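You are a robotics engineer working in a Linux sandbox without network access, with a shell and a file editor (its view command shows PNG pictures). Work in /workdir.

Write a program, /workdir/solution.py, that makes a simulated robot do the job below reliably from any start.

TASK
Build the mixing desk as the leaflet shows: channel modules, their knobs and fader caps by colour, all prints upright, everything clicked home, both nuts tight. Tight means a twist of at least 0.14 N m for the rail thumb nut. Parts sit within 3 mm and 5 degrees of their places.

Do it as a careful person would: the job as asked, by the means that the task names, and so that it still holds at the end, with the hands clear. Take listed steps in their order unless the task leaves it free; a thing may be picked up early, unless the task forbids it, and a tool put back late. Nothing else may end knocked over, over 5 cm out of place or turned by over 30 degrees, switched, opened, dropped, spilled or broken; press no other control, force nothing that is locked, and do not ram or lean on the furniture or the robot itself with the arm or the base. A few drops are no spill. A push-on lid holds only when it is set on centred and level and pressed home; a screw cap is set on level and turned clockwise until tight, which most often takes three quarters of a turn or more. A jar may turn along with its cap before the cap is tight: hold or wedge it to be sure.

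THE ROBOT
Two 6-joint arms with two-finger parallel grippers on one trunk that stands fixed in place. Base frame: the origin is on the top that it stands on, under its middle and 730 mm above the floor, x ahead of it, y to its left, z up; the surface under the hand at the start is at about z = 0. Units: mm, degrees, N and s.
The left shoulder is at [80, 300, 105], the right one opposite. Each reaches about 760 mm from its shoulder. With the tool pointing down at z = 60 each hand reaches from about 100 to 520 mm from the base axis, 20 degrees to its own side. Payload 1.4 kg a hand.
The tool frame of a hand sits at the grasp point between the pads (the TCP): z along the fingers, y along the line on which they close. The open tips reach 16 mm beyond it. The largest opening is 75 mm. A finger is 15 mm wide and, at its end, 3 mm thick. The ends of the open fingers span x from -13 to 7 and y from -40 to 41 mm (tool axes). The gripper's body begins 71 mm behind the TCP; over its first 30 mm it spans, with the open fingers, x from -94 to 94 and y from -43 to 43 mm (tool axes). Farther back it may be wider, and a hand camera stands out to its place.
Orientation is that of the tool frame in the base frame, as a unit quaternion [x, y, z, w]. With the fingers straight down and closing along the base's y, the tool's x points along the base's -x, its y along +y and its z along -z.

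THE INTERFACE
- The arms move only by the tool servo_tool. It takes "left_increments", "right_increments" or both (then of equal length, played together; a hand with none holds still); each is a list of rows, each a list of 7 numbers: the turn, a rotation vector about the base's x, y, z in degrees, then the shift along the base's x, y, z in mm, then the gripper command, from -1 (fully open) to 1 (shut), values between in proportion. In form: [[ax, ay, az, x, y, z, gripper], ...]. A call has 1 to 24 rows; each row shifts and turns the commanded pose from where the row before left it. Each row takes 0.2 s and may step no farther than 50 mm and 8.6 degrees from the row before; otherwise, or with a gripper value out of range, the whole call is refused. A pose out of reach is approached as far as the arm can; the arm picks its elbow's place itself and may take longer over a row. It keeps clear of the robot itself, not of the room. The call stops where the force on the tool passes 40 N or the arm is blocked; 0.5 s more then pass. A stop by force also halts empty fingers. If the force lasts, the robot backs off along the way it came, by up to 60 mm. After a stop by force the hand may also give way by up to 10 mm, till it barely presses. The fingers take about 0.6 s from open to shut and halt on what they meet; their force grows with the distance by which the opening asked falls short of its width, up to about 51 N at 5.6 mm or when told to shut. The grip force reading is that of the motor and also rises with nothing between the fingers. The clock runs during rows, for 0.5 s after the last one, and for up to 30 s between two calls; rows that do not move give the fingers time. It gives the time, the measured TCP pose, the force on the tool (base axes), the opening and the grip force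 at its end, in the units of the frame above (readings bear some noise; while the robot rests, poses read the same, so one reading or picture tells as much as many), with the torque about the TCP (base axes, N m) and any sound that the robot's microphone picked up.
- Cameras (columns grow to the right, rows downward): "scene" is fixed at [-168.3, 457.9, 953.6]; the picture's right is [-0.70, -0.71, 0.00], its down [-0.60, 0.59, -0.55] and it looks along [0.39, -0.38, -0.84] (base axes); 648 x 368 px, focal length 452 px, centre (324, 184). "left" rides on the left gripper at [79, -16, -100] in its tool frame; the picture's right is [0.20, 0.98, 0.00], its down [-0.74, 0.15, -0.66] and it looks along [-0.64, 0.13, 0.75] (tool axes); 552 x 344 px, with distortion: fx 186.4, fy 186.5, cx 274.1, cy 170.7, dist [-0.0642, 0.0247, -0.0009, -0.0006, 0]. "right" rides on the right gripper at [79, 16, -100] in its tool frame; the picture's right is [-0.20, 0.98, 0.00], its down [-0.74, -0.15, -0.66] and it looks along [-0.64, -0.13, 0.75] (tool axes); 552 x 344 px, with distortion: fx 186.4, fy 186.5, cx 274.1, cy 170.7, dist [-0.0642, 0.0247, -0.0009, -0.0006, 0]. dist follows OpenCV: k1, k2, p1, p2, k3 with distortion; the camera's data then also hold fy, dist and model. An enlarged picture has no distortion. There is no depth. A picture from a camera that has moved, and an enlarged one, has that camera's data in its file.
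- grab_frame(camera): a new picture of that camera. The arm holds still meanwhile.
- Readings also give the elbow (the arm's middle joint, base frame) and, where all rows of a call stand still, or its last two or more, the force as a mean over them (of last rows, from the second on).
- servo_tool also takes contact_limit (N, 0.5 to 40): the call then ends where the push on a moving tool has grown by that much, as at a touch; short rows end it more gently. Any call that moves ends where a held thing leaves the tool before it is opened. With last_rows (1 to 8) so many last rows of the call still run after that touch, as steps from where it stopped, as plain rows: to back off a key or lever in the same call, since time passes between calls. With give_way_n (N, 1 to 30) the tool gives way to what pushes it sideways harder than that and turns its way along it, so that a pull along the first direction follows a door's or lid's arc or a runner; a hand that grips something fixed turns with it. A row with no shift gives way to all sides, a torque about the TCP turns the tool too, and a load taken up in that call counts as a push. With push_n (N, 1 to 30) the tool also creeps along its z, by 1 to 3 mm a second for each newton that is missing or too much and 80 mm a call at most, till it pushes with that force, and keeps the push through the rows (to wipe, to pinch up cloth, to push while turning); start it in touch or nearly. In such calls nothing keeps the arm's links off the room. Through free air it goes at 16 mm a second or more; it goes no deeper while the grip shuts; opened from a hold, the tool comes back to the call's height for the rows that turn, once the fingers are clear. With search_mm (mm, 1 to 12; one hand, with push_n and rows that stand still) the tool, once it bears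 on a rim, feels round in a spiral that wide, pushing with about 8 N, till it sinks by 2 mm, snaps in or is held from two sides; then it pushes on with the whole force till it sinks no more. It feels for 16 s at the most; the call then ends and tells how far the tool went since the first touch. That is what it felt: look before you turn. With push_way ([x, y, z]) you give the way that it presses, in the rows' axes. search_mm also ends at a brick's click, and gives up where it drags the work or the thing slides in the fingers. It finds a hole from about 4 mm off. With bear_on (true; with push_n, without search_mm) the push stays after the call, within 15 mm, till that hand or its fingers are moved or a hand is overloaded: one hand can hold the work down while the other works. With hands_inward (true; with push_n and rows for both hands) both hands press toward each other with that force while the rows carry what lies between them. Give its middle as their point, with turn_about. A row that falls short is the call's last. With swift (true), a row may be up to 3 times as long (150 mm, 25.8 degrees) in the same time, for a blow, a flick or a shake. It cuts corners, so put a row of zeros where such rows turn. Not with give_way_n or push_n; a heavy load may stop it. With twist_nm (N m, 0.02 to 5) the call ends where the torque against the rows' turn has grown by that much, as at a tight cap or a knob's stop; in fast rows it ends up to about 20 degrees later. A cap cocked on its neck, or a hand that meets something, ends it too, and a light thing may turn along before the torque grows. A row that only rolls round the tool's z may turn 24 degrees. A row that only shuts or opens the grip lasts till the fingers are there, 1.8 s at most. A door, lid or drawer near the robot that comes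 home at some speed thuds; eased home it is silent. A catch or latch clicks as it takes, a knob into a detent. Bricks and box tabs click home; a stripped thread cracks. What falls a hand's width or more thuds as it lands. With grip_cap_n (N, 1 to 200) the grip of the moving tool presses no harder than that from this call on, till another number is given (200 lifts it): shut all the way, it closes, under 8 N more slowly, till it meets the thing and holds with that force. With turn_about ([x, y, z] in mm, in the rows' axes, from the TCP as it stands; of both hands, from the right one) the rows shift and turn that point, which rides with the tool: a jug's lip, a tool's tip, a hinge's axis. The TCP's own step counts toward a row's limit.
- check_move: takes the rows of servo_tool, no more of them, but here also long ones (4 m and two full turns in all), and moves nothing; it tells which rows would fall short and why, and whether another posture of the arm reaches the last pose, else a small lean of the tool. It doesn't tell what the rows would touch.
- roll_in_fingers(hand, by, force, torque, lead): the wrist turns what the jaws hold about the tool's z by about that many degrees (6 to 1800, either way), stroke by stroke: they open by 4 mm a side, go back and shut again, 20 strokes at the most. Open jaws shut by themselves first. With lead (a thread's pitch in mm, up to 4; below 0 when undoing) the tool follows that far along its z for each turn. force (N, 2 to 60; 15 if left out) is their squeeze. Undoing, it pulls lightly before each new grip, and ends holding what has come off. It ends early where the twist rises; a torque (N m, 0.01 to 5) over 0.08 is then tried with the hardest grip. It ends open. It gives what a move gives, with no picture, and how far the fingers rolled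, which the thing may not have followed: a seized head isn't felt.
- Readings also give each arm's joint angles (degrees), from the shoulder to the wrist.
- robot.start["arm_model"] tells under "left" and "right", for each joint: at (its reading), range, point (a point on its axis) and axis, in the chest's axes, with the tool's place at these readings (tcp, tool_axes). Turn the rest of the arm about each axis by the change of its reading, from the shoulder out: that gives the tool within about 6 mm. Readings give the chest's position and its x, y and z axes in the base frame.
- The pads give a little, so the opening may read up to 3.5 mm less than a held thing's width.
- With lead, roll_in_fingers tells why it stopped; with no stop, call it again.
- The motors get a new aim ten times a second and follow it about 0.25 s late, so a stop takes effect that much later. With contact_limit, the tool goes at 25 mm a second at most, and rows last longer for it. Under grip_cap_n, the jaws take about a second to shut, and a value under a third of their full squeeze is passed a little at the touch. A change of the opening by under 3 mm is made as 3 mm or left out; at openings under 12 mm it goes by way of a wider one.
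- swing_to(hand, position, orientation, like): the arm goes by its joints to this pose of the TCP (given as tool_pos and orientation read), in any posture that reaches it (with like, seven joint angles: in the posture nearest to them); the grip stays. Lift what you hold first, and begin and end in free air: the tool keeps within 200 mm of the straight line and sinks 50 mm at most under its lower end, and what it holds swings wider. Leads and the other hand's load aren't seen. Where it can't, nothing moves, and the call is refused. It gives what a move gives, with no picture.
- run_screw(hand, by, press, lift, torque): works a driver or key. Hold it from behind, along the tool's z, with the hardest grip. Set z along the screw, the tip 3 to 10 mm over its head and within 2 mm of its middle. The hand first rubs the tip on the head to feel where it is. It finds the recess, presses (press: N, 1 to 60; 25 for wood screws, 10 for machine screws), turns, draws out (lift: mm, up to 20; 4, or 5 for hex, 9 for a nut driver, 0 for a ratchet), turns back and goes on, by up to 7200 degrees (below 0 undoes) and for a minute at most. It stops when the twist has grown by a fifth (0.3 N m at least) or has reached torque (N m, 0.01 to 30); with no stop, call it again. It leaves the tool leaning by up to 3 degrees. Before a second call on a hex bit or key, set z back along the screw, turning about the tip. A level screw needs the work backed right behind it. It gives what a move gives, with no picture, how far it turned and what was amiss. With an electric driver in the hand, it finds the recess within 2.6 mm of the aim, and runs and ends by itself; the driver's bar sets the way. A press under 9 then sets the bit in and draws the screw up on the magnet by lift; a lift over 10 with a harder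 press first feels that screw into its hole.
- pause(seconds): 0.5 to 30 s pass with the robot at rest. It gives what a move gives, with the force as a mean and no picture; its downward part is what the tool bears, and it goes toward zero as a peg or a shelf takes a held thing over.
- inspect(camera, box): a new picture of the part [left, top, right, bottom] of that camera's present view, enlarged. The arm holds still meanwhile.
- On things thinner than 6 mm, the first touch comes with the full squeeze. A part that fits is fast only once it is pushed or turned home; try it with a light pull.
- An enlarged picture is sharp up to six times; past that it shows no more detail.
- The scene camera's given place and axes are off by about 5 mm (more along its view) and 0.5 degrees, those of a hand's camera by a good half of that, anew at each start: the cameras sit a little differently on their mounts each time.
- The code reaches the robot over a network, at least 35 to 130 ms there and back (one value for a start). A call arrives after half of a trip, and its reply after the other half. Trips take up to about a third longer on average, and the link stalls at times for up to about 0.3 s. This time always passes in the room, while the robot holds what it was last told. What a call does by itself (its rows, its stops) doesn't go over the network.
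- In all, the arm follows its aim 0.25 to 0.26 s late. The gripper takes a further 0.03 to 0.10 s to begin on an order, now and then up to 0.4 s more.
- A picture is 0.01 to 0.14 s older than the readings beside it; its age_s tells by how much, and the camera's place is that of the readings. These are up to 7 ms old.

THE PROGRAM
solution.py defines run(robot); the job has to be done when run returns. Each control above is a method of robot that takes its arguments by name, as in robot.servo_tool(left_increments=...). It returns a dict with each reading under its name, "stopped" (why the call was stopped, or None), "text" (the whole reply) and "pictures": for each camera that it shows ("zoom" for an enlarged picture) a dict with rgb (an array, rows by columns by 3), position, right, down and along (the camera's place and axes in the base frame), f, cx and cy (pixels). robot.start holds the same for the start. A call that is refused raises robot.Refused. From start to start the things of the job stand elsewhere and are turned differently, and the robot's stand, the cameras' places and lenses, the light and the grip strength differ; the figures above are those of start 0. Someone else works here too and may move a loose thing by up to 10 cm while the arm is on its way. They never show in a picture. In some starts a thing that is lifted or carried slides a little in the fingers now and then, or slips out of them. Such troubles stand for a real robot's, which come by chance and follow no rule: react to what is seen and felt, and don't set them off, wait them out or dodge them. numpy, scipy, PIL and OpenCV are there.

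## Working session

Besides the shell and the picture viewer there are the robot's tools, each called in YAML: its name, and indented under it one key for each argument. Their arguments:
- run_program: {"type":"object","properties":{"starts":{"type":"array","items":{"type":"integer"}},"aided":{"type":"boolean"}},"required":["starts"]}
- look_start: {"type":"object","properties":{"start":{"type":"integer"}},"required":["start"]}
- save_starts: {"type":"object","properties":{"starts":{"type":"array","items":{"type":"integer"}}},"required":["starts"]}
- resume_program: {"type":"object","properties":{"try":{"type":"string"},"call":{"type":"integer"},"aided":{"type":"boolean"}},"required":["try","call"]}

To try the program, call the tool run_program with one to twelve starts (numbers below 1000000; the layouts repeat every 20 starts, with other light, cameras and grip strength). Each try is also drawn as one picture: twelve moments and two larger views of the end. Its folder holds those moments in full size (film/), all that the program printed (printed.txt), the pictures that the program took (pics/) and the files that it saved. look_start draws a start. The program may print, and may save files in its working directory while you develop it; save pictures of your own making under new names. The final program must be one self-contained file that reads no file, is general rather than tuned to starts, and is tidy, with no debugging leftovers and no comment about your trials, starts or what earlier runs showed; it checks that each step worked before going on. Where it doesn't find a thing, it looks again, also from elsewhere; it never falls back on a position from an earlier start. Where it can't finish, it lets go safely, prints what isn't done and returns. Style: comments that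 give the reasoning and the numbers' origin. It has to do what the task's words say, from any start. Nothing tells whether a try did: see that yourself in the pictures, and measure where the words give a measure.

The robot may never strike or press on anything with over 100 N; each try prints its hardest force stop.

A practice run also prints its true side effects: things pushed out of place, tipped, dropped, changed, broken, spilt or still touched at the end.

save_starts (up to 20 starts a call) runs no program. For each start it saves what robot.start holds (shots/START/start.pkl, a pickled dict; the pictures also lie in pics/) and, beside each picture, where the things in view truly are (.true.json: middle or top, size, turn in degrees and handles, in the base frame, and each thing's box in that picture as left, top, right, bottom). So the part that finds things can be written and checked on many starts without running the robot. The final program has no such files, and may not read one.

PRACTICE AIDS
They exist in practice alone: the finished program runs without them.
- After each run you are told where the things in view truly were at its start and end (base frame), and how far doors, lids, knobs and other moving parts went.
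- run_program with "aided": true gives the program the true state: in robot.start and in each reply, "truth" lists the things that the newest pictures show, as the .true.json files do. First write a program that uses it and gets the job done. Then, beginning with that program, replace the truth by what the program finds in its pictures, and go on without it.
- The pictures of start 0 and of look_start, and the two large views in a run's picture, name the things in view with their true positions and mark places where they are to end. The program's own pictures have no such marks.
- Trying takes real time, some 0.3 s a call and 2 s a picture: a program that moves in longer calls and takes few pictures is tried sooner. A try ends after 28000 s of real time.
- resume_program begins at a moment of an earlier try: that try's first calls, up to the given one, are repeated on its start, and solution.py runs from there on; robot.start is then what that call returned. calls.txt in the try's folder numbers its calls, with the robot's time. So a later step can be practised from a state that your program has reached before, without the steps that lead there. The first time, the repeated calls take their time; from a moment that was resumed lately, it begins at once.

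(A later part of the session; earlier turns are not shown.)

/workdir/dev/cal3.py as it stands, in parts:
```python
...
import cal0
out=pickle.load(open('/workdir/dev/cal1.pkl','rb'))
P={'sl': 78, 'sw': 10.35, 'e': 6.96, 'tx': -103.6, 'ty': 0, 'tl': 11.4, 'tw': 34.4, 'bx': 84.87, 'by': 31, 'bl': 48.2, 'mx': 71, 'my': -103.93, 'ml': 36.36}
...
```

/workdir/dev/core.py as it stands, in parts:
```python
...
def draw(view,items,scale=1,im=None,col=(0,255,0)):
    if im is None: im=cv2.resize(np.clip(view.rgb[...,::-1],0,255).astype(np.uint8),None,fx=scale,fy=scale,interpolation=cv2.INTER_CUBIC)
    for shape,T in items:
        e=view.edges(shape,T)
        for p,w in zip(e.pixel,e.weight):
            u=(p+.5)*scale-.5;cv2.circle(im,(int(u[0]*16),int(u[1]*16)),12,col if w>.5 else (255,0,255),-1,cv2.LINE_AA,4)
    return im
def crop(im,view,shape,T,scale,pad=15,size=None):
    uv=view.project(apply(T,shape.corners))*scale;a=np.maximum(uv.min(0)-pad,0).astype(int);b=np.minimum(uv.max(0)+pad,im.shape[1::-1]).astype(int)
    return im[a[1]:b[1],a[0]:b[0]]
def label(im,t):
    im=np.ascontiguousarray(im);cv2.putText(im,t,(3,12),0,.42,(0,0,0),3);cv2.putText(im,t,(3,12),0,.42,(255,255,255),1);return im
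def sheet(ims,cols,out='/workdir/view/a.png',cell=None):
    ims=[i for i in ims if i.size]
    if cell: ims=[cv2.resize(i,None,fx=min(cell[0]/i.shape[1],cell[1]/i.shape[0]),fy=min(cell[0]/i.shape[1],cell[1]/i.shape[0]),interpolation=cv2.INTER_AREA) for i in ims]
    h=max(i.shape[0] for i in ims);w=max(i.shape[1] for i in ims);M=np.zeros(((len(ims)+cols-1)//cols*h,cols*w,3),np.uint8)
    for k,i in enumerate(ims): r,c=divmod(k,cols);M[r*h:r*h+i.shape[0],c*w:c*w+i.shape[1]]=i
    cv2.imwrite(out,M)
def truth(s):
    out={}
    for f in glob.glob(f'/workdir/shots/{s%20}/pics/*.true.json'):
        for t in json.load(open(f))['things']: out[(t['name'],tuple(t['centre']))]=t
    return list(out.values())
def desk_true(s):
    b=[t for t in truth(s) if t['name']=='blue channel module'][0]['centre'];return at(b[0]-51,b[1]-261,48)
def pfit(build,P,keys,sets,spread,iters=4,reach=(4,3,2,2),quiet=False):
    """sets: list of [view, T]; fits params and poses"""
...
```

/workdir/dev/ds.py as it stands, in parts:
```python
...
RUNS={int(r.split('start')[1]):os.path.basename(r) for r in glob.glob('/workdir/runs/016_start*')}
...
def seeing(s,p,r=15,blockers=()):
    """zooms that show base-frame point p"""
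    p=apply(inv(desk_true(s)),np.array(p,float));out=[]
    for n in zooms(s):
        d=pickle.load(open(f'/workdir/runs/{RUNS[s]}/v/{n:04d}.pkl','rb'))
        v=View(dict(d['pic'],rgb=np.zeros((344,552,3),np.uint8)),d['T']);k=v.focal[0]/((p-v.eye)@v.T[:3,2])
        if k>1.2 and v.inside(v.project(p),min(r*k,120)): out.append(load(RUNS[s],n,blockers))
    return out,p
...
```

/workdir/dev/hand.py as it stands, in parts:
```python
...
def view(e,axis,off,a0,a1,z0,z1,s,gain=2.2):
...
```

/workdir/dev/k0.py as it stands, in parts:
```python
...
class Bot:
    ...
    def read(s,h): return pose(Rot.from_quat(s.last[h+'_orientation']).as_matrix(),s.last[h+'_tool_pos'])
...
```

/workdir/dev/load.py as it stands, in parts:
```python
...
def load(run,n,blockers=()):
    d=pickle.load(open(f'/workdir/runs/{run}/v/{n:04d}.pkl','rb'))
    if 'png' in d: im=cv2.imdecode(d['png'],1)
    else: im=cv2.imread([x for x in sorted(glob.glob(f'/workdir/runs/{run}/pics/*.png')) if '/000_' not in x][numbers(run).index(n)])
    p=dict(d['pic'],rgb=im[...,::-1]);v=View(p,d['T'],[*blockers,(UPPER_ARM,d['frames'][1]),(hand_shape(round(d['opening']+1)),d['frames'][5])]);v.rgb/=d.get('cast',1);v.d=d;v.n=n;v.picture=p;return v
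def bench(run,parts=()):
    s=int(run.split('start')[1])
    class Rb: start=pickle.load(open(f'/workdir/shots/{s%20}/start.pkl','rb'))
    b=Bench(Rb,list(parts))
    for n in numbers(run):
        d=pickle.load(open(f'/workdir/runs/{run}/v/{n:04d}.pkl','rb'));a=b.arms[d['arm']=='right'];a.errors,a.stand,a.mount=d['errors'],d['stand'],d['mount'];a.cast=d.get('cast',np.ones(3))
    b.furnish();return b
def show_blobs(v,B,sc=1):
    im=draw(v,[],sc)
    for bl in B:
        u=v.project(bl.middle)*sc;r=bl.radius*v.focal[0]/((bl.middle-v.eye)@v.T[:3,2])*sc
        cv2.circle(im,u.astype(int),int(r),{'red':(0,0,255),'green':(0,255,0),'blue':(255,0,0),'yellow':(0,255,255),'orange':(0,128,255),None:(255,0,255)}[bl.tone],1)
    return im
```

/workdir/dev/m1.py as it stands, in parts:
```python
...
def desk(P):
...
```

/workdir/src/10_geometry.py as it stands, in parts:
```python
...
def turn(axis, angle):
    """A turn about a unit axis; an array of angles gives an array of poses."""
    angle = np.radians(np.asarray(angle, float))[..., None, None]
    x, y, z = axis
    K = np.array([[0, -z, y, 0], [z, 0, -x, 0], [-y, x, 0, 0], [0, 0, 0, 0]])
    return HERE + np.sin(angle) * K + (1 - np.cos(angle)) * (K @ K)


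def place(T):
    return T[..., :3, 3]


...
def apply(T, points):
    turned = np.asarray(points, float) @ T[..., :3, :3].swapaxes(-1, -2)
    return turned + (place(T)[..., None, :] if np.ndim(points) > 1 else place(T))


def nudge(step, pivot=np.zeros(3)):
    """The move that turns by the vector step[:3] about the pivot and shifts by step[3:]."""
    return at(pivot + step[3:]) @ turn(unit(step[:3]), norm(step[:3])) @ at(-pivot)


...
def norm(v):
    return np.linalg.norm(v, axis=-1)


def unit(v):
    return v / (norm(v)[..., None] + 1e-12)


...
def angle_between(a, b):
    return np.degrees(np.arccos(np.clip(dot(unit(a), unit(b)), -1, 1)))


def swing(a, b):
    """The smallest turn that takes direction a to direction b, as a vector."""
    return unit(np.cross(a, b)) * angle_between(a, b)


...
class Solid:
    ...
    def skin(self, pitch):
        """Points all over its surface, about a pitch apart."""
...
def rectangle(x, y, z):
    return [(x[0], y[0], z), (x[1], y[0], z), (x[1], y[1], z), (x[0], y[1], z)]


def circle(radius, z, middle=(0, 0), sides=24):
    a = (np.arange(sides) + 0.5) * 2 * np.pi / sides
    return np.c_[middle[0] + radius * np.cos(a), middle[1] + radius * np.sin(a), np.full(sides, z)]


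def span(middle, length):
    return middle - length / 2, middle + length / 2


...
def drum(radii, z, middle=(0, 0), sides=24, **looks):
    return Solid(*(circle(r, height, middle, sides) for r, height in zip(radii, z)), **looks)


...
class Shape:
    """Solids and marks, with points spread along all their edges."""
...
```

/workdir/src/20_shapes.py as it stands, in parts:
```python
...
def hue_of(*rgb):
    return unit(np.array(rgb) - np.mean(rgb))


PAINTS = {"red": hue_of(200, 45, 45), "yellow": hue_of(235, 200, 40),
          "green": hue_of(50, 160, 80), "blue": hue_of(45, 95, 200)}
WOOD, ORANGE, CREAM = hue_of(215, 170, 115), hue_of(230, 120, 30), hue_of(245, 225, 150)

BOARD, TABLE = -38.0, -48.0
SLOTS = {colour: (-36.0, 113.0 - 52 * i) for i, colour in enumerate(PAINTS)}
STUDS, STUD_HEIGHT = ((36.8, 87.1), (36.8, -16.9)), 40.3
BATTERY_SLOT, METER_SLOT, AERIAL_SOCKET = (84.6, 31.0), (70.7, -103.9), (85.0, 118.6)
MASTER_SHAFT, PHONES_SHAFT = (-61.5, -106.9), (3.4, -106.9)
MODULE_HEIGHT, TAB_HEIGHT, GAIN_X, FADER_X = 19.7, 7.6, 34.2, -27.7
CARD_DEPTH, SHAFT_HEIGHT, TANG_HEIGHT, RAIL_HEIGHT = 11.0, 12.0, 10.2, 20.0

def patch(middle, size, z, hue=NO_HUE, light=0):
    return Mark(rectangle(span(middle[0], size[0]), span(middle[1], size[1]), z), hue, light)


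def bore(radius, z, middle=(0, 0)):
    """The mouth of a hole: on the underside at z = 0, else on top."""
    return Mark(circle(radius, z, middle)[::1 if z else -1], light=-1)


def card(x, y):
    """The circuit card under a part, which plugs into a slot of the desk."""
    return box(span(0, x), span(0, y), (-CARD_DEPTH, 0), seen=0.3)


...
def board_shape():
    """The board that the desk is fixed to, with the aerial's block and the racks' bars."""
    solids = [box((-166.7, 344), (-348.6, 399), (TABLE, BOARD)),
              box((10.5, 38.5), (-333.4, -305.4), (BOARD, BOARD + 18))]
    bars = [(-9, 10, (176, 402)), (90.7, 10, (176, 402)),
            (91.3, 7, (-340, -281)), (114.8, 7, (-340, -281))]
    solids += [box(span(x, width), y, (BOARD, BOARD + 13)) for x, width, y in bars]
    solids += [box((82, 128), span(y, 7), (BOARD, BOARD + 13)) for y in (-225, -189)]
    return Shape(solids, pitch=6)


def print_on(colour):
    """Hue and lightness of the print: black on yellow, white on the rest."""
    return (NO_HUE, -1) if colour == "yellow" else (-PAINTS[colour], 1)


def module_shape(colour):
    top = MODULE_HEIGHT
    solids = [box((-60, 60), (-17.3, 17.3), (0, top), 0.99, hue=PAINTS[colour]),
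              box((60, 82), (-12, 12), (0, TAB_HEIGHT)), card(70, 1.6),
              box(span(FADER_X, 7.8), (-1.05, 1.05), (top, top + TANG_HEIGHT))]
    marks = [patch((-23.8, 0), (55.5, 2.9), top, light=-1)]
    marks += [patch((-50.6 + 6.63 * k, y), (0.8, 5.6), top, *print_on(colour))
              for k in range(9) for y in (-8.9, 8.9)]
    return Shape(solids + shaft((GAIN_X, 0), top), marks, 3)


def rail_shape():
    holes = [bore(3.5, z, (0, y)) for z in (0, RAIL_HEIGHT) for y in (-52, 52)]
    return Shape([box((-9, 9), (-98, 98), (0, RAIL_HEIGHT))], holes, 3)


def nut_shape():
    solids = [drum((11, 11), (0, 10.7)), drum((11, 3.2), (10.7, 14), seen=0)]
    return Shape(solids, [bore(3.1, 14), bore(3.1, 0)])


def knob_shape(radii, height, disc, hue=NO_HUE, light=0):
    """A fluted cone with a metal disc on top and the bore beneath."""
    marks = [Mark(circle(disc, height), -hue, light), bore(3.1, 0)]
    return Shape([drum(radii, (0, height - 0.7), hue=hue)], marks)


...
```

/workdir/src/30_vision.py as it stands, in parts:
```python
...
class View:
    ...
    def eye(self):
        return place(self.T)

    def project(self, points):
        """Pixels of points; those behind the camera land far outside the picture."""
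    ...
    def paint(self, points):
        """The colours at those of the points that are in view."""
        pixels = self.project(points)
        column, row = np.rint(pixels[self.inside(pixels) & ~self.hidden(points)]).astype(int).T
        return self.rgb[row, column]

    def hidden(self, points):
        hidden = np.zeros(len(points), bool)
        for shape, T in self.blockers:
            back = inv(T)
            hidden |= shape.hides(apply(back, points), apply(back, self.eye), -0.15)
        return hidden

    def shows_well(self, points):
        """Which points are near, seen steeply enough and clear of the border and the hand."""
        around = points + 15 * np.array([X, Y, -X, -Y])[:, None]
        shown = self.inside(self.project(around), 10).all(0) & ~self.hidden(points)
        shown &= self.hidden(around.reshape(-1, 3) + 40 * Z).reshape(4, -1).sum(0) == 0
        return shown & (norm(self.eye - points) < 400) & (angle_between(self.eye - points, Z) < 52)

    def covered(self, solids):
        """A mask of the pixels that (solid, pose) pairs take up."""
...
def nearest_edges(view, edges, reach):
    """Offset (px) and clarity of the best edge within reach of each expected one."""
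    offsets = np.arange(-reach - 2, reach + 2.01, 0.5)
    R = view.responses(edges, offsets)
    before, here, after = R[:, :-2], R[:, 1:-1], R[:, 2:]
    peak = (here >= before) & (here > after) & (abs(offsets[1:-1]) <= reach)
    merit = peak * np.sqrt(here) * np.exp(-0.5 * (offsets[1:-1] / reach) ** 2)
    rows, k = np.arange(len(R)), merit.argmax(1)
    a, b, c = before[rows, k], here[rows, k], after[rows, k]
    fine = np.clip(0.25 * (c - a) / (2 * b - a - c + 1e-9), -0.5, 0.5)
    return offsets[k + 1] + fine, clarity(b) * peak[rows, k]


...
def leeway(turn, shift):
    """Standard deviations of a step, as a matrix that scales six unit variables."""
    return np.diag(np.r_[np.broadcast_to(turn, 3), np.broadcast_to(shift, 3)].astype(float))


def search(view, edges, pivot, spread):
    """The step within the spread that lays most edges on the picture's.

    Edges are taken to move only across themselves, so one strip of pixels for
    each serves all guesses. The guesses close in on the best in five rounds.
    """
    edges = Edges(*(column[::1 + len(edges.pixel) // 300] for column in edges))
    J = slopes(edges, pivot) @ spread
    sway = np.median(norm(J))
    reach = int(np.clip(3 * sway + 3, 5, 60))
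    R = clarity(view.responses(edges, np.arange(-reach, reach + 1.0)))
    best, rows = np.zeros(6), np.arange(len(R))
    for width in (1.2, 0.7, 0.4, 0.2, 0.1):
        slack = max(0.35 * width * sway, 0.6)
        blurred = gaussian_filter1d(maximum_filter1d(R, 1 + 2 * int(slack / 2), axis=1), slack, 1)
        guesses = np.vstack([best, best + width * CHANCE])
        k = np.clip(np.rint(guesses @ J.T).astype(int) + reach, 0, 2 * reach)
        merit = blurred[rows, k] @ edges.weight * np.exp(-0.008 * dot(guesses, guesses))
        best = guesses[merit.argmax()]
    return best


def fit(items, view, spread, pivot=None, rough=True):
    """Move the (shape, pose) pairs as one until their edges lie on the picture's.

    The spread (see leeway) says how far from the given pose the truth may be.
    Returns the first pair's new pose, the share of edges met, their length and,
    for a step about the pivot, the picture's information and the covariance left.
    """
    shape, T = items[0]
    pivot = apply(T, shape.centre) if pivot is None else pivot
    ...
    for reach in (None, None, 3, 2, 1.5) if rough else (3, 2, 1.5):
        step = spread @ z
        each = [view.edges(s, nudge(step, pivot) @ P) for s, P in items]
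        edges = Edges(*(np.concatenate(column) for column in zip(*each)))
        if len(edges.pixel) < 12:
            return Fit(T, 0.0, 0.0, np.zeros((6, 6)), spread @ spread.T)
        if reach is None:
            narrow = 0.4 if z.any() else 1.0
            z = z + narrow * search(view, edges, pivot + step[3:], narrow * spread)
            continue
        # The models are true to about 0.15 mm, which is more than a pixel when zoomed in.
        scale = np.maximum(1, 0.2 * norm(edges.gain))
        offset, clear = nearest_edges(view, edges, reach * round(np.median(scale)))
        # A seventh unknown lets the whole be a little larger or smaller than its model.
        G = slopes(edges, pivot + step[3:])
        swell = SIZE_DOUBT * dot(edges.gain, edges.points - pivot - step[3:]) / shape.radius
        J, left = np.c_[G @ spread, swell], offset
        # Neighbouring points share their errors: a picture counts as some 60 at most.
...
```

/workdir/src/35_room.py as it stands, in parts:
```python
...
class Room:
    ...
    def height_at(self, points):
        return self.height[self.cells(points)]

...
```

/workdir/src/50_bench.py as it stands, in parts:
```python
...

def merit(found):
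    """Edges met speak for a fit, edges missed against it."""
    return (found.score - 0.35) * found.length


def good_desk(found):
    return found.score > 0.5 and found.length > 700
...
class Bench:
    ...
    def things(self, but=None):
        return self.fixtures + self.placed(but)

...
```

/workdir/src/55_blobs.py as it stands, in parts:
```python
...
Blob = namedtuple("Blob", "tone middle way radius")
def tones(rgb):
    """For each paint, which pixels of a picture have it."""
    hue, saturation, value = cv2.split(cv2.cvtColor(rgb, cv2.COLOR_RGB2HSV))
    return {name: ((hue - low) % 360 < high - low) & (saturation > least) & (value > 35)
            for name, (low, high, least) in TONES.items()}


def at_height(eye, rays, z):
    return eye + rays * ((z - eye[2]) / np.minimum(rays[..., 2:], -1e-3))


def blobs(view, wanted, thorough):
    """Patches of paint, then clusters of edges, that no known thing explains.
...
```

View /workdir/view/a.png

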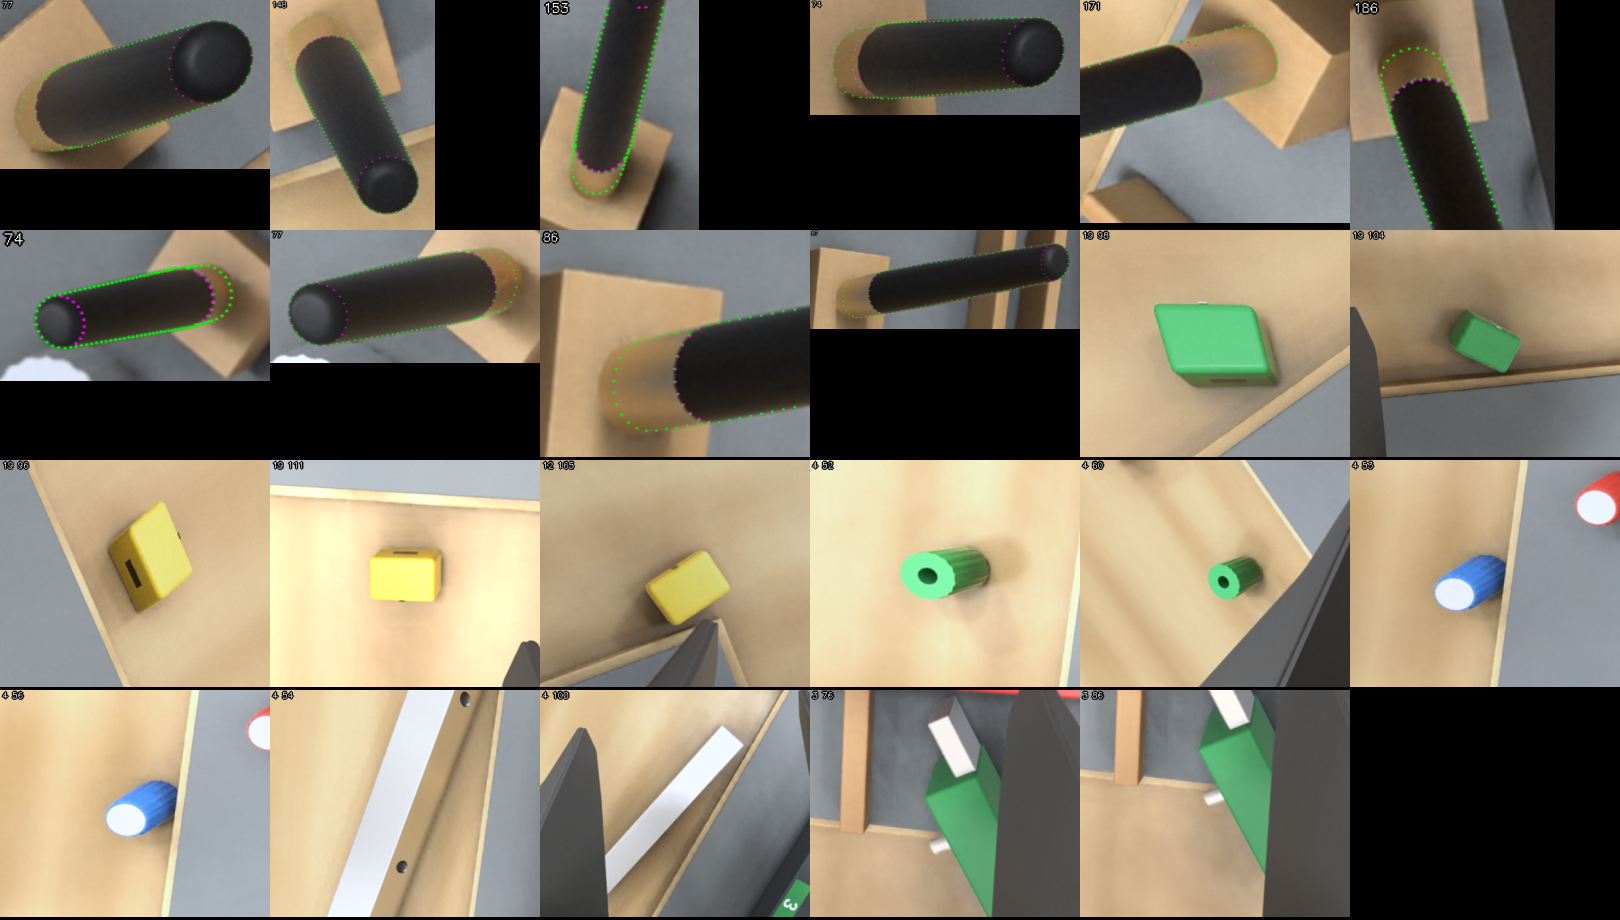

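```bash
cd /workdir; python3 - <<'E'
s=open('src/20_shapes.py').read()
s=s.replace('''def bore(radius''','''def strokes(z, width, *lines, hue=NO_HUE):
    """Dark print: each line is given as x, y, x, y, ... of its corners."""
    marks = []
    for line in lines:
        corners = np.c_[np.reshape(line, (-1, 2)), np.full(len(line) // 2, z)]
        for a, b in zip(corners, corners[1:]):
            side = width / 2 * unit(np.cross(Z, b - a))
            marks.append(Mark([a - side, b - side, b + side, a + side], hue, -1))
    return marks


def bore(radius''')
s=s.replace('''def card(x, y):
    """The circuit card under a part, which plugs into a slot of the desk."""
    return box(span(0, x), span(0, y), (-CARD_DEPTH, 0), seen=0.3)''','''def card(x=span(0, 1.6), y=span(0, 1.6)):
    """The circuit card under a part, which plugs into a slot of the desk."""
    return box(x, y, (-CARD_DEPTH, 0), seen=0.3)''')
s=s.replace("card(70, 1.6)","card(x=(-35, 35))")
s=s.replace("bore(3.5, z, (0, y))","bore(3.9, z, (0, y))")
a=s.index('def knob_shape')
s=s[:a]+'''def knob_shape(radii, height, disc, hue=NO_HUE, light=1):
    """A fluted cone with a metal disc on top and the bore beneath."""
    marks = [Mark(circle(disc, height), -hue, light), bore(3.1, 0)]
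    return Shape([drum(radii, (0, height - 0.7), hue=hue)], marks)


def cap_shape(colour):
    body = box((-11.8, 11.8), (-7.8, 7.8), (0, 16), 1.5, hue=PAINTS[colour])
    slot = Mark(rectangle(span(0, 9), span(0, 2.8), 0)[::-1], light=-1)
    return Shape([body], [patch((0, 0), (2.3, 14.1), 16, *print_on(colour)), slot], 1.5)


def battery_shape():
    """Its marks are the straight strokes of the word BATTERY."""
    stems = [(0.9, y, 9.3, y) for y in (26.4, 7.9, 0.7, -4.3, -12.4)]
    bars = [(8.6, 11.4, 8.6, -10), (5.1, -5.2, 5.1, -9.8), (1.6, -5.2, 1.6, -10)]
    word = strokes(26, 1.6, *stems, *bars, (0.9, 18.2, 9.3, 15.1, 0.9, 11.9),
                   (0.9, -22.8, 4.3, -22.8), (9.3, -19.7, 4.3, -22.8, 9.3, -25.9))
    body = box((-16.9, 16.9), (-35, 35), (0, 26), 2, hue=ORANGE)
    return Shape([body, card(y=(-20.5, 6.5)), card(y=(9.5, 20.5))], word)


def meter_shape():
    """Its marks are the face, the scale with its red end, the needle and the letters VU."""
    marks = [patch((0, 0), (31.5, 45.1), 22, light=1),
             *strokes(22, 0.9, (1.3, 18, 5.5, 12, 7.8, 5.5, 8.4, 0, 7.3, -7.5),
                      (3.2, 17.2, -13.8, 4.2)),
             *strokes(22, 1.7, (7.3, -7.5, 5, -13, 1.4, -17.6), hue=PAINTS["red"]),
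             *strokes(22, 1.2, (-5.8, 5.6, -11.8, 3.3, -5.8, 1),
                      (-5.8, -0.7, -11.2, -0.7, -11.2, -4.8, -5.8, -4.8))]
    return Shape([box((-19, 19), (-26, 26), (0, 22), 1.5), card(x=(-14.5, 14.5))], marks)


def aerial_shape():
    return Shape([drum((6.5, 4.6), (13.5, 74.5)), drum((6.5, 6.5), (0, 13.5)),
                  drum((3, 3), (-PLUG_DEPTH, 0), sides=12)])
'''
s=s.replace("WOOD, ORANGE, CREAM = hue_of(215, 170, 115), hue_of(230, 120, 30), hue_of(245, 225, 150)","WOOD, ORANGE = hue_of(215, 170, 115), hue_of(230, 120, 30)")
s=s.replace("CARD_DEPTH, SHAFT_HEIGHT, TANG_HEIGHT, RAIL_HEIGHT = 11.0, 12.0, 10.2, 20.0","CARD_DEPTH, PLUG_DEPTH, SHAFT_HEIGHT, TANG_HEIGHT, RAIL_HEIGHT = 11.0, 15.0, 12.3, 10.2, 20.0\nAERIAL_BLOCK, BLOCK_TOP, RACK_TOP = (24.5, -319.4), BOARD + 18, BOARD + 13")
s=s.replace("box((10.5, 38.5), (-333.4, -305.4), (BOARD, BOARD + 18))]","box(*(span(middle, 28) for middle in AERIAL_BLOCK), (BOARD, BLOCK_TOP))]")
s=s.replace("(BOARD, BOARD + 13))","(BOARD, RACK_TOP))")
open('src/20_shapes.py','w').write(s)

s=open('src/30_vision.py').read()
s=s.replace('''    """The step within the spread that lays most edges on the picture's.
''','''    """The step within the spread that lays most edges on the picture's, and their share.
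''')
s=s.replace('''        best = guesses[merit.argmax()]
    return best
''','''        best = guesses[merit.argmax()]
    return best, merit.max() / edges.weight.sum()
''')
s=s.replace("narrow * spread)\n","narrow * spread)[0]\n")
s=s.replace('''def fit(items''','''def merit(found):
    """Edges met speak for a fit, edges missed against it."""
    return (found.score - 0.35) * found.length


def fit(items''')
s=s.replace("        merit = blurred","        worth = blurred").replace("best = guesses[merit.argmax()]\n    return best, merit.max()","best = guesses[worth.argmax()]\n    return best, worth.max()")
s=s.replace("    merit = peak *","    worth = peak *").replace("np.arange(len(R)), merit.argmax(1)","np.arange(len(R)), worth.argmax(1)")
open('src/30_vision.py','w').write(s)
s=open('src/50_bench.py').read()
s=s.replace('''def merit(found):
    """Edges met speak for a fit, edges missed against it."""
    return (found.score - 0.35) * found.length


''','')
open('src/50_bench.py','w').write(s)
E
cat > src/45_parts.py <<'E'


# --------------------------------------------------------------------------
# The parts
# --------------------------------------------------------------------------

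HALF_TURNS = (turn(X, 180), turn(Y, 180), turn(Z, 180))
# Between two pictures the camera's own pose is off by about this much.
DRIFT = leeway(0.4, 1.0)


class Part:
    """A part of the kit, its seat and what is known of where it is.

    Each kind sets:
    same      turns that leave it as it is
    alike     turns that leave only its body's outline about as it is
    rests     turns from upright into the ways it can lie on a flat top, best first
    pinches   where to hold it: the point between the pads, their axis and the width
    entry     the way from where it first meets its seat till it is home
    """

    same, alike, rests = (HERE,), HALF_TURNS, (HERE,)
    holder, least_score = None, 0.62

    def __init__(self, name, shape, seat, tone=None, base=None):
        self.name, self.shape, self.seat, self.tone, self.base = name, shape, seat, tone, base
        self.skin = np.vstack([s.skin(4) for s in shape.solids])
        self.T, self.doubt, self.evidence, self.fitted = None, None, None, False

    @property
    def middle(self):
        return apply(self.T, self.shape.centre)

    @property
    def flips(self):
        middle = self.shape.centre
        return np.array([at(middle) @ R @ at(-middle) for R in (HERE, *self.alike)])

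    def lying(self, R, middle):
        """Its pose when so turned, with its middle above a point of a flat top."""
        T = R @ at(-self.shape.centre)
        return at(middle[:2], middle[2] - apply(T, self.skin)[:, 2].min()) @ T

    def wears_its_paint(self, view, T):
        inside = view.covered([(self.shape.solids[0], T)]) > 0
        shares = {tone: mask.mean() for tone, mask in tones(view.rgb[inside][None]).items()}
        chief = max(shares, key=shares.get)
        return chief == self.tone and shares[chief] > 0.05 if self.tone else shares[chief] < 0.2

    def credible(self, view, found):
        return (found.score > self.least_score and found.length > 3 * self.shape.radius
                and self.wears_its_paint(view, found.T))

    def adopt(self, view, found):
        """Begin anew from a first sighting."""
        self.T, self.doubt = found.T, leeway(5, 4) ** 2
        self.evidence = np.zeros(len(self.flips))
        self.study(view)

    def study(self, view):
        """Add what a picture tells of its pose and of which way round it is."""
        spread = np.linalg.cholesky(self.doubt + DRIFT ** 2)
        first = self.T @ inv(self.flips[self.evidence.argmax()])
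        fits = [fit([(self.shape, first @ flip)], view, spread) for flip in self.flips]
        if not self.credible(view, max(fits, key=merit)):
            return False
        self.evidence += [merit(found) for found in fits]
        best = fits[self.evidence.argmax()]
        self.T, self.doubt = best.T, best.covariance
        self.level()
        return True

    @property
    def sure(self):
        """Whether its prints and holes have shown which way round it is: by 12 mm of edges."""
        return np.diff(np.sort(self.evidence)[-2:])[0] > 12

    def level(self):
        """Pictures tell a small part's lean to some degrees; that it lies flat tells more."""
        for axis in (*np.eye(3), *-np.eye(3)):
            lean = swing(self.T[:3, :3] @ axis, Z)
            if self.T[2, :3] @ axis > 0 and norm(lean) < 70 / self.shape.radius:
                self.T = nudge(np.r_[lean, 0, 0, 0], self.middle) @ self.T


class Module(Part):
    # It stands upright only on its rack; on a flat top it leans on its card.
    rests = (HERE, *turn(X, (32.5, -32.5, 90, -90)))


class Rail(Part):
    same, alike, rests = (HERE, turn(Z, 180)), (turn(Y, 90),), (HERE, turn(Y, 90))


class Round(Part):
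    same, alike = turn(Z, np.arange(0, 360, 15)), (turn(X, 180),)
    rests = turn(X, (0, 90, 180))


class Knob(Round):
    pass


class Nut(Round):
    pass


class Aerial(Round):
    rests, holder = turn(X, (90,)), at(AERIAL_BLOCK, BLOCK_TOP)


class Cap(Part):
    same, alike = (HERE, turn(Z, 180)), turn(X, (90, 180, 270))
    rests = (HERE, turn(X, 90), turn(Y, 90), turn(X, 180))


class Battery(Part):
    rests = (HERE, *turn(Y, (33, -33, 90, -90)), *turn(X, (90, -90, 180)))


class Meter(Part):
    rests = (HERE, *turn(X, (23, -23, 90, -90)), *turn(Y, (90, -90, 180)))


def kit():
    """All parts, in the leaflet's order."""
    modules = [Module(f"{c} module", module_shape(c), at(SLOTS[c], 0), c) for c in PAINTS]
    rail = Rail("rail", rail_shape(), at(np.mean(STUDS, 0), TAB_HEIGHT))
    nuts = [Nut(f"{side} nut", nut_shape(), at(stud, TAB_HEIGHT + RAIL_HEIGHT), base=rail)
            for side, stud in zip(("left", "right"), STUDS)]
    knobs = [Knob(f"{m.tone} knob", knob_shape((8.9, 8.1), 17, 6.95, PAINTS[m.tone]),
                  m.seat @ at(GAIN_X, 0, MODULE_HEIGHT + 1.5), m.tone, m) for m in modules]
    caps = [Cap(f"{m.tone} fader cap", cap_shape(m.tone),
                m.seat @ at(FADER_X, 0, MODULE_HEIGHT + 1), m.tone, m) for m in modules]
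    master = Knob("master knob", knob_shape((17.2, 16), 20, 13.6, light=0), at(MASTER_SHAFT, 1.5))
    # It is all mirror: its flanks take on the grey of the board.
    master.least_score = 0.5
    return [*modules, rail, *nuts, *knobs, *caps,
            Battery("battery", battery_shape(), at(BATTERY_SLOT, 0), "orange"),
            Meter("meter", meter_shape(), at(METER_SLOT, 0)), master,
            Knob("phones knob", knob_shape((11.8, 10.9), 17, 9.25), at(PHONES_SHAFT, 1.5)),
            Aerial("aerial", aerial_shape(), at(AERIAL_SOCKET, 0.5))]
E
cat >> src/55_blobs.py <<'E'


def could_be(part, blob):
    """Whether paint and size allow it. Seen from above, a knob shows hardly any paint."""
    size = blob.radius / part.shape.radius
    if blob.tone:
        return blob.tone == part.tone and 0.35 < size < 2.2
    return (not part.tone or isinstance(part, Knob)) and (0.5 < size < 2.5 or long(part) and size < 2)


def long(part):
    return part.shape.radius > 80


def guesses(part, blob, view, floor, turns):
    """Poses in which the part, in one of these turns from upright, would make that blob."""
    axis = np.ptp(part.shape.corners, axis=0).argmax()
    ray, poses = unit(blob.middle - view.eye), []
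    # Only a piece of a long part may have shown.
    slack = max(part.shape.radius - 15 - blob.radius, 0) * long(part)
    shifts = np.linspace(-slack, slack, 1 + 2 * int(slack / 20 + 0.7)) * (slack > 6)
    for R, yaw in itertools.product(turns, range(0, 360, 180 if long(part) else 30)):
        R = turn(Z, blob.way - 90 * axis + yaw) @ R
        if all(abs(R - seen @ part.same).max((1, 2)).min() > 0.2 for seen in poses):
            poses.append(R)
    for R, shift in itertools.product(poses, shifts):
        rise = apply(part.lying(R, np.zeros(3)), part.shape.centre)[2]
        middle = at_height(view.eye, ray, BOARD + rise)
        ground = min(floor.height_at(middle), BOARD)
        middle = at_height(view.eye, ray, ground + rise) + shift * turn(Z, blob.way)[:3, 0]
        yield part.lying(R, np.r_[middle[:2], ground])


def best_fit(part, view, poses):
    """Search roughly from each pose, then fit from the four that promise most."""
    spread, rough = leeway(1.5 + 130 / part.shape.radius, 2.5 + part.shape.radius / 16), []
    for T in poses:
        edges, pivot = view.edges(part.shape, T), apply(T, part.shape.centre)
        if len(edges.pixel) >= 12:
            z, share = search(view, edges, pivot, spread)
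            rough.append(((share - 0.2) * edges.weight @ edges.length, nudge(spread @ z, pivot) @ T))
    rough.sort(key=lambda guess: -guess[0])
    fits = [fit([(part.shape, T)], view, spread / 2) for _, T in rough[:4]]
    return max(fits, key=merit, default=None)


def recognise(view, blob, parts, floor, thorough):
    """The part that explains the blob best, with its fit. Upright is tried first, then the
    other ways to lie, and for painted parts or in a thorough search also leaning ones."""
    leaning = [turn(axis, angle) for axis in (X, Y) for angle in range(30, 360, 30)]
    stages = (lambda part: part.rests[:1], lambda part: part.rests[1:],
              lambda part: leaning * bool(blob.tone or thorough) * (not long(part)))
    found = []
    for stage in stages:
        for part in {id(p.shape): p for p in parts[::-1] if could_be(p, blob)}.values():
            best = best_fit(part, view, guesses(part, blob, view, floor, stage(part)))
            if best and part.credible(view, best):
                found.append((merit(best), part, best))
        if any(best.score > part.least_score + 0.2 for _, part, best in found):
            break
    return max(found, key=lambda entry: entry[0], default=(0, None, None))[1:]
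E
cat > dev/id1.py <<'E'
import sys;sys.path.insert(0,'/workdir/dev')
from ds import *
s=int(sys.argv[1]);run=RUNS[s];parts=kit();parts[6].shape=parts[5].shape;b=bench(run,parts)
wide=None;ims=[];t0=time.time()
TR=[(t['name'],apply(inv(desk_true(s)),np.array(t['centre'],float)),t['tilt']) for t in truth(s)]
def report(p,f,v,t):
    c=apply(f.T,(p.shape.corners.min(0)+p.shape.corners.max(0))/2);near=min(TR,key=lambda x:norm(x[1]-c))
    print(f'{v.n} {p.name:18s} sc {f.score:.2f} len {f.length:.0f} tilt {angle_between(f.T[:3,2],Z):.0f} ev {p.evidence.round()} t {time.time()-t:.1f}', (c-near[1]).round(1) if norm(c-near[1])<25 else c.round(), near[0][:14] if norm(c-near[1])<25 else '',near[2] if norm(c-near[1])<25 else '')
    ims.append(label(crop(draw(v,[(p.shape,p.T)],2),v,p.shape,p.T,2,30),p.name))
for l in open(f'/workdir/runs/{run}/log.txt'):
    w=l.split(']',1)[1].replace('[',' ').replace(']',' ').split()
    if w[0]=='wide':
        wide=load(run,int(w[1]),b.things())
        for x in blobs(wide,b.in_reach,False):
            miss=[p for p in parts if p.T is None and long(p)];t=time.time()
            if wide.hidden(x.middle[None]+Z*5)[0]: continue
            p,f=recognise(wide,x,miss,b.floor,False)
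            if p: p.adopt(wide,f);report(p,f,wide,t);wide.blockers.append((p.shape,p.T))
    if w[0]=='zoom':
        v=load(run,int(w[1]),b.things());x=Blob(None if w[2]=='None' else w[2],np.array(w[3:6],float),float(w[6]),float(w[7]));t=time.time()
        if v.hidden(x.middle[None]+Z*5)[0]: continue
        p,f=recognise(v,x,[p for p in parts if p.T is None and not long(p)],b.floor,False)
        if p: p.adopt(v,f);report(p,f,v,t)
print('missing',[p.name for p in parts if p.T is None],time.time()-t0)
sheet(ims,7,cell=(220,200),out=f'/workdir/view/id{s}.png')
E
python3 dev/id1.py 16 > /tmp/o1 & python3 dev/id1.py 19 >/tmp/o2; wait; cat /tmp/o1 /tmp/o2
```

```text
48 rail               sc 0.86 len 300 tilt 3 ev [158. 127.] t 0.2 [-4.8 -0.3 -7.2] module clamp r 6
49 green knob         sc 0.74 len 136 tilt 0 ev [53. 13.] t 2.4 [-180. -190.  -39.]  
50 left nut           sc 0.75 len 117 tilt 179 ev [40. 42.] t 1.3 [-1.  -0.6 -0.3] rail thumb nut 0
51 phones knob        sc 0.83 len 170 tilt 0 ev [80.  5.] t 1.0 [-1.1 -0.3 -0.1] headphone leve 0
54 red module         sc 0.69 len 822 tilt 2 ev [293. 145. 125. 142.] t 0.9 [-1.   5.9 -1.5] red channel mo 0
54 yellow module      sc 0.66 len 874 tilt 1 ev [293. 188. 174. 153.] t 0.9 [-1.6  2.3 -0.6] yellow channel 0
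54 green module       sc 0.70 len 714 tilt 1 ev [253.  83.  85.  56.] t 1.0 [ 0.8 10.3 -5. ] green channel  0
54 blue module        sc 0.77 len 859 tilt 2 ev [362. 199. 206. 188.] t 1.5 [-1.9  1.9  0.4] blue channel m 0
55 red knob           sc 0.87 len 112 tilt 87 ev [59.  9.] t 0.7 [-183. -250.  -38.]  
67 blue fader cap     sc 0.88 len 101 tilt 2 ev [55. 25. 28. 28.] t 0.2 [-2.5  2.7 -1.4] blue fader cap 0
77 red fader cap      sc 0.89 len 125 tilt 2 ev [67. 23. 41. 38.] t 0.2 [-2.7  1.  -0.4] red fader cap 0
78 yellow fader cap   sc 0.92 len 125 tilt 2 ev [72. 45. 47. 47.] t 0.2 [-2.5  1.1  0.9] yellow fader c 0
79 green fader cap    sc 0.87 len 125 tilt 25 ev [66. 41. 43. 42.] t 0.2 [-4.3  5.8 -4.9] green fader ca 29
130 yellow knob        sc 0.70 len 136 tilt 0 ev [48. 10.] t 0.6 [3.6 1.4 5.9] yellow channel 0
132 meter              sc 0.90 len 564 tilt 23 ev [310.  37.  37. 145.] t 1.8 [ 0.6 -1.7 -1. ] level meter mo 23
139 battery            sc 0.88 len 217 tilt 88 ev [116.  47.  25. 115.] t 1.8 [ 3.2 -3.  -4.4] plug-in batter 90
145 right nut          sc 0.76 len 110 tilt 168 ev [47. 47.] t 0.5 [-0.6 -2.5 -1.9] rail thumb nut 0
146 master knob        sc 0.59 len 211 tilt 2 ev [46. 25.] t 0.4 [ -41. -291.  -29.]  
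147 blue knob          sc 0.73 len 95 tilt 24 ev [35. 15.] t 0.2 [-111. -287.  -32.]  
missing ['aerial'] 53.70336294174194
47 rail               sc 0.89 len 531 tilt 0 ev [286. 247.] t 0.2 [-1.1  0.3 -0.7] module clamp r 0
52 phones knob        sc 0.86 len 133 tilt 2 ev [69. 10.] t 1.0 [ -41. -209.  -31.]  
55 battery            sc 0.76 len 477 tilt 37 ev [197.  87.  87.  51.] t 12.1 [ 0.4 -2.  -4.9] plug-in batter 35
59 meter              sc 0.86 len 550 tilt 1 ev [283. 104. 104. 124.] t 1.6 [-1.2  0.4 -3.7] level meter mo 0
60 master knob        sc 0.52 len 70 tilt 83 ev [0. 0.] t 0.8 [ -8.2 -15.9  -7.2] level meter mo 0
61 left nut           sc 0.72 len 117 tilt 180 ev [49. 39.] t 0.9 [-3.1  0.9  1. ] rail thumb nut 0
62 green knob         sc 0.86 len 137 tilt 1 ev [70. 12.] t 0.1 [-1.9  1.3  0.1] green channel  0
65 red knob           sc 0.89 len 136 tilt 1 ev [71. 14.] t 2.6 [-0.8 -1.4  2.7] red channel kn 0
67 blue knob          sc 0.72 len 113 tilt 89 ev [43.  9.] t 2.1 [-0.6 -0.2  1.5] blue channel k 90
74 right nut          sc 0.72 len 117 tilt 179 ev [30. 34.] t 0.4 [-1.4  2.1 -3.2] rail thumb nut 0
80 red module         sc 0.85 len 311 tilt 1 ev [156.  78. 102.  70.] t 0.4 [-0.9 -0.1 -1.1] red channel mo 0
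80 yellow module      sc 0.78 len 856 tilt 3 ev [389. 204. 210. 197.] t 0.7 [-1.1  1.4 -0.7] yellow channel 0
80 blue module        sc 0.79 len 809 tilt 1 ev [364. 188. 197. 197.] t 0.9 [-0.9  1.2 -1.3] blue channel m 0
94 green module       sc 0.83 len 688 tilt 1 ev [328. 166. 150. 156.] t 0.3 [ 1.2  2.3 -2. ] green channel  0
95 red fader cap      sc 0.95 len 125 tilt 9 ev [75. 52. 50. 52.] t 0.2 [-0.7 -0.7 -0.5] red fader cap 0
96 yellow fader cap   sc 0.83 len 116 tilt 87 ev [56. 42. 41. 39.] t 0.6 [-1.5  1.2  3.3] yellow fader c 90
98 green fader cap    sc 0.83 len 116 tilt 89 ev [55. 42. 41. 42.] t 0.4 [-1.6  0.  -0.4] green fader ca 90
113 blue fader cap     sc 0.92 len 125 tilt 27 ev [73. 48. 46. 48.] t 0.2 [-183.  340.  -37.]  
missing ['yellow knob', 'aerial'] 35.39857029914856
```

```bash
cd /workdir; cat > /tmp/t.py <<'E'
import sys;sys.path.insert(0,'/workdir/dev')
from ds import *
ims=[];sets=[]
for s in RUNS:
    for t in truth(s):
        if 'nut' in t['name']:
            V,q=seeing(s,t['centre'],12)
            for v in V:
                if v.focal[0]>800: sets.append([v,at(q[:2],BOARD),angle_between(v.eye-q,Z),s])
sets.sort(key=lambda x:-x[2]);print(len(sets),[round(x[2]) for x in sets])
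def nut(P): return Shape([drum((P['r'],P['r1']),(0,P['h'])),drum((P['r1'],3.2),(P['h'],P['t']),seen=0)],[bore(P['b'],P['t']),bore(3.1,0)])
P=pfit(nut,dict(r=11,r1=11,h=10.7,t=14,b=3.1),['r','r1','h','t','b'],sets,leeway(.3,1.5),iters=6);S=nut(P)
for v,T,a,s in sets[:9]+sets[-3:]:
    ims.append(label(crop(draw(v,[],2),v,S,T,2,30),f'{s} {v.n} {a:.0f}'));ims.append(crop(draw(v,[(S,T)],2),v,S,T,2,30))
sheet(ims,6,cell=(270,240))
E
python3 /tmp/t.py; grep -n yellow runs/016_start19/log.txt
```

```text
38 [45, 45, 44, 38, 38, 34, 32, 30, 30, 29, 28, 27, 26, 26, 26, 26, 26, 25, 25, 25, 24, 24, 23, 23, 22, 22, 21, 20, 16, 16, 15, 12, 12, 11, 9, 7, 5, 5]
r=10.81(0.02) r1=10.91(0.01) h=13.11(0.08) t=13.73(0.08) b=3.24(0.01)
scores [0.72 0.7  0.77 0.71 0.69 0.7  0.8  0.74 0.77 0.81 0.6  0.63 0.75 0.76 0.75 0.77 0.85 0.7  0.75 0.73 0.69 0.73 0.76 0.76 0.73 0.71 0.69 0.74 0.79 0.77 0.82 0.85 0.84 0.75 0.75 0.82 0.76 0.76]
32:[  186 c81] zoom 81 yellow [ 37.73 210.63 -38.  ] 179 70
45:[  205 c96] zoom 96 yellow [-106.38  425.86  -38.  ] 4 12
46:[  206 c97] zoom 97 yellow [ 48.1  195.75 -38.  ] 0 58
56:[  233 c111] zoom 111 yellow [-106.78  433.96  -38.  ] 5 16
73:[  257 c130] zoom 130 yellow [ 25.74 188.49 -38.  ] 0 72
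```

View /workdir/view/a.png

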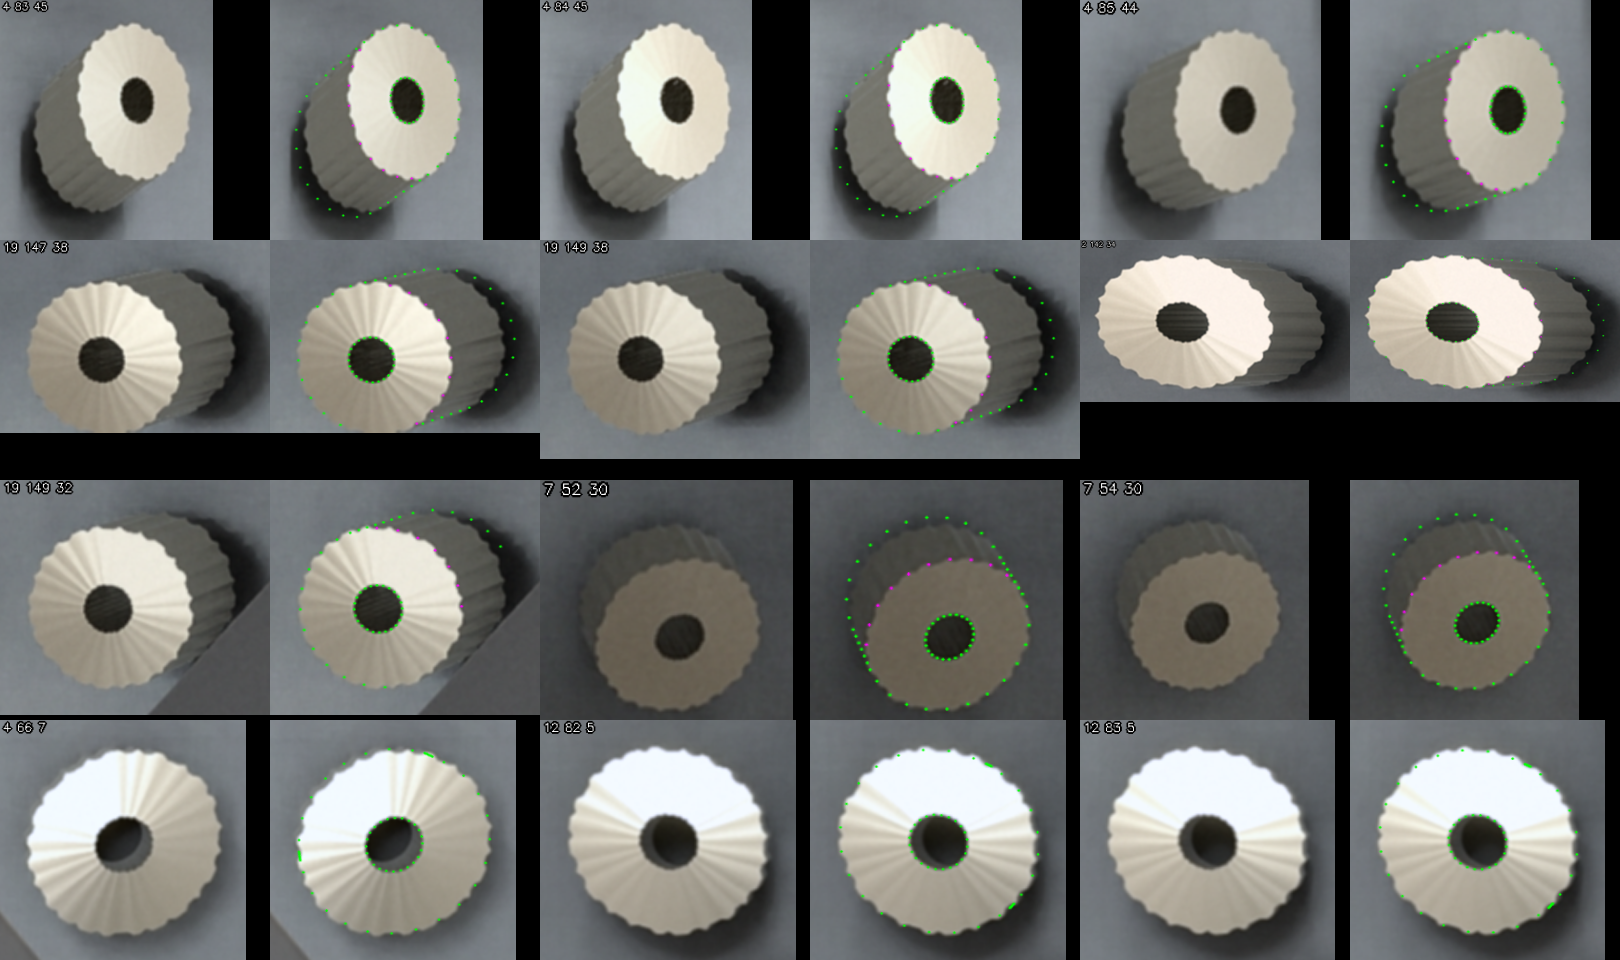

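```bash
cd /workdir; python3 - <<'E'
s=open('/tmp/t.py').read()
s=s.replace("drum((P['r'],P['r1']),(0,P['h']))","drum((P['r'],P['r1']),(P['z'],P['h']))").replace(",drum((P['r1'],3.2),(P['h'],P['t']),seen=0)],[bore(P['b'],P['t']),bore(3.1,0)]","],[bore(P['b'],P['t'])]")
s=s.replace("dict(r=11,r1=11,h=10.7,t=14,b=3.1),['r','r1','h','t','b']","dict(r=11,r1=11,z=4,h=14.4,t=15,b=3.2),['r','r1','z','h','b']")
s+="\nprint(np.mean([place(x[1])[2] for x in sets]),np.std([place(x[1])[2] for x in sets]))\n"
open('/tmp/t.py','w').write(s)
E
python3 /tmp/t.py; grep -h wide runs/016_start19/log.txt | tr '\n' ' '; cat > /tmp/u.py <<'E'
import sys;sys.path.insert(0,'/workdir/dev')
from ds import *
b=bench(RUNS[19]);p=apply(inv(desk_true(19)),np.array([253,-428,19.]));print(p);ims=[]
for l in open(f'/workdir/runs/{RUNS[19]}/log.txt'):
    w=l.split(']',1)[1].split()
    if w[0]=='wide':
        v=load(RUNS[19],int(w[1]),b.things())
        if v.inside(v.project(p)): print(v.n,v.shows_well(p[None]),v.hidden(p[None]));ims.append(show_blobs(v,blobs(v,b.in_reach,False)))
sheet(ims,3,out='/workdir/view/b.png')
E
python3 /tmp/u.py
```

```text
38 [45, 45, 44, 38, 38, 34, 32, 30, 30, 29, 28, 27, 26, 26, 26, 26, 26, 25, 25, 25, 24, 24, 23, 23, 22, 22, 21, 20, 16, 16, 15, 12, 12, 11, 9, 7, 5, 5]
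r=10.92(0.02) r1=10.89(0.01) z=3.93(0.07) h=14.44(0.04) b=3.24(0.01)
scores [0.87 0.87 0.9  0.89 0.86 0.88 0.87 0.83 0.83 0.87 0.81 0.78 0.86 0.86 0.86 0.9  0.9  0.81 0.86 0.87 0.85 0.85 0.86 0.87 0.77 0.78 0.77 0.87 0.8  0.79 0.86 0.87 0.85 0.77 0.75 0.83 0.73 0.75]
-38.35090973224815 1.3924634046975464
[  136 c47] wide 47 right 1 [  140 c50] wide 50 right 2 [  146 c54] wide 54 right 11 [  159 c64] wide 64 right 8 [  168 c70] wide 70 right 12 [  185 c80] wide 80 right 9 [  195 c90] wide 90 right 2 [  202 c94] wide 94 right 14 [  215 c103] wide 103 right 3 [  231 c109] wide 109 left 14 [  245 c120] wide 120 left 8 [  255 c128] wide 128 left 9 [  268 c138] wide 138 left 2 [  280 c143] wide 143 right 9 [ -75. -352.  -29.]
47 [False] [ True]
50 [False] [ True]
54 [False] [False]
64 [ True] [False]
70 [ True] [False]
90 [False] [False]
143 [False] [ True]
```

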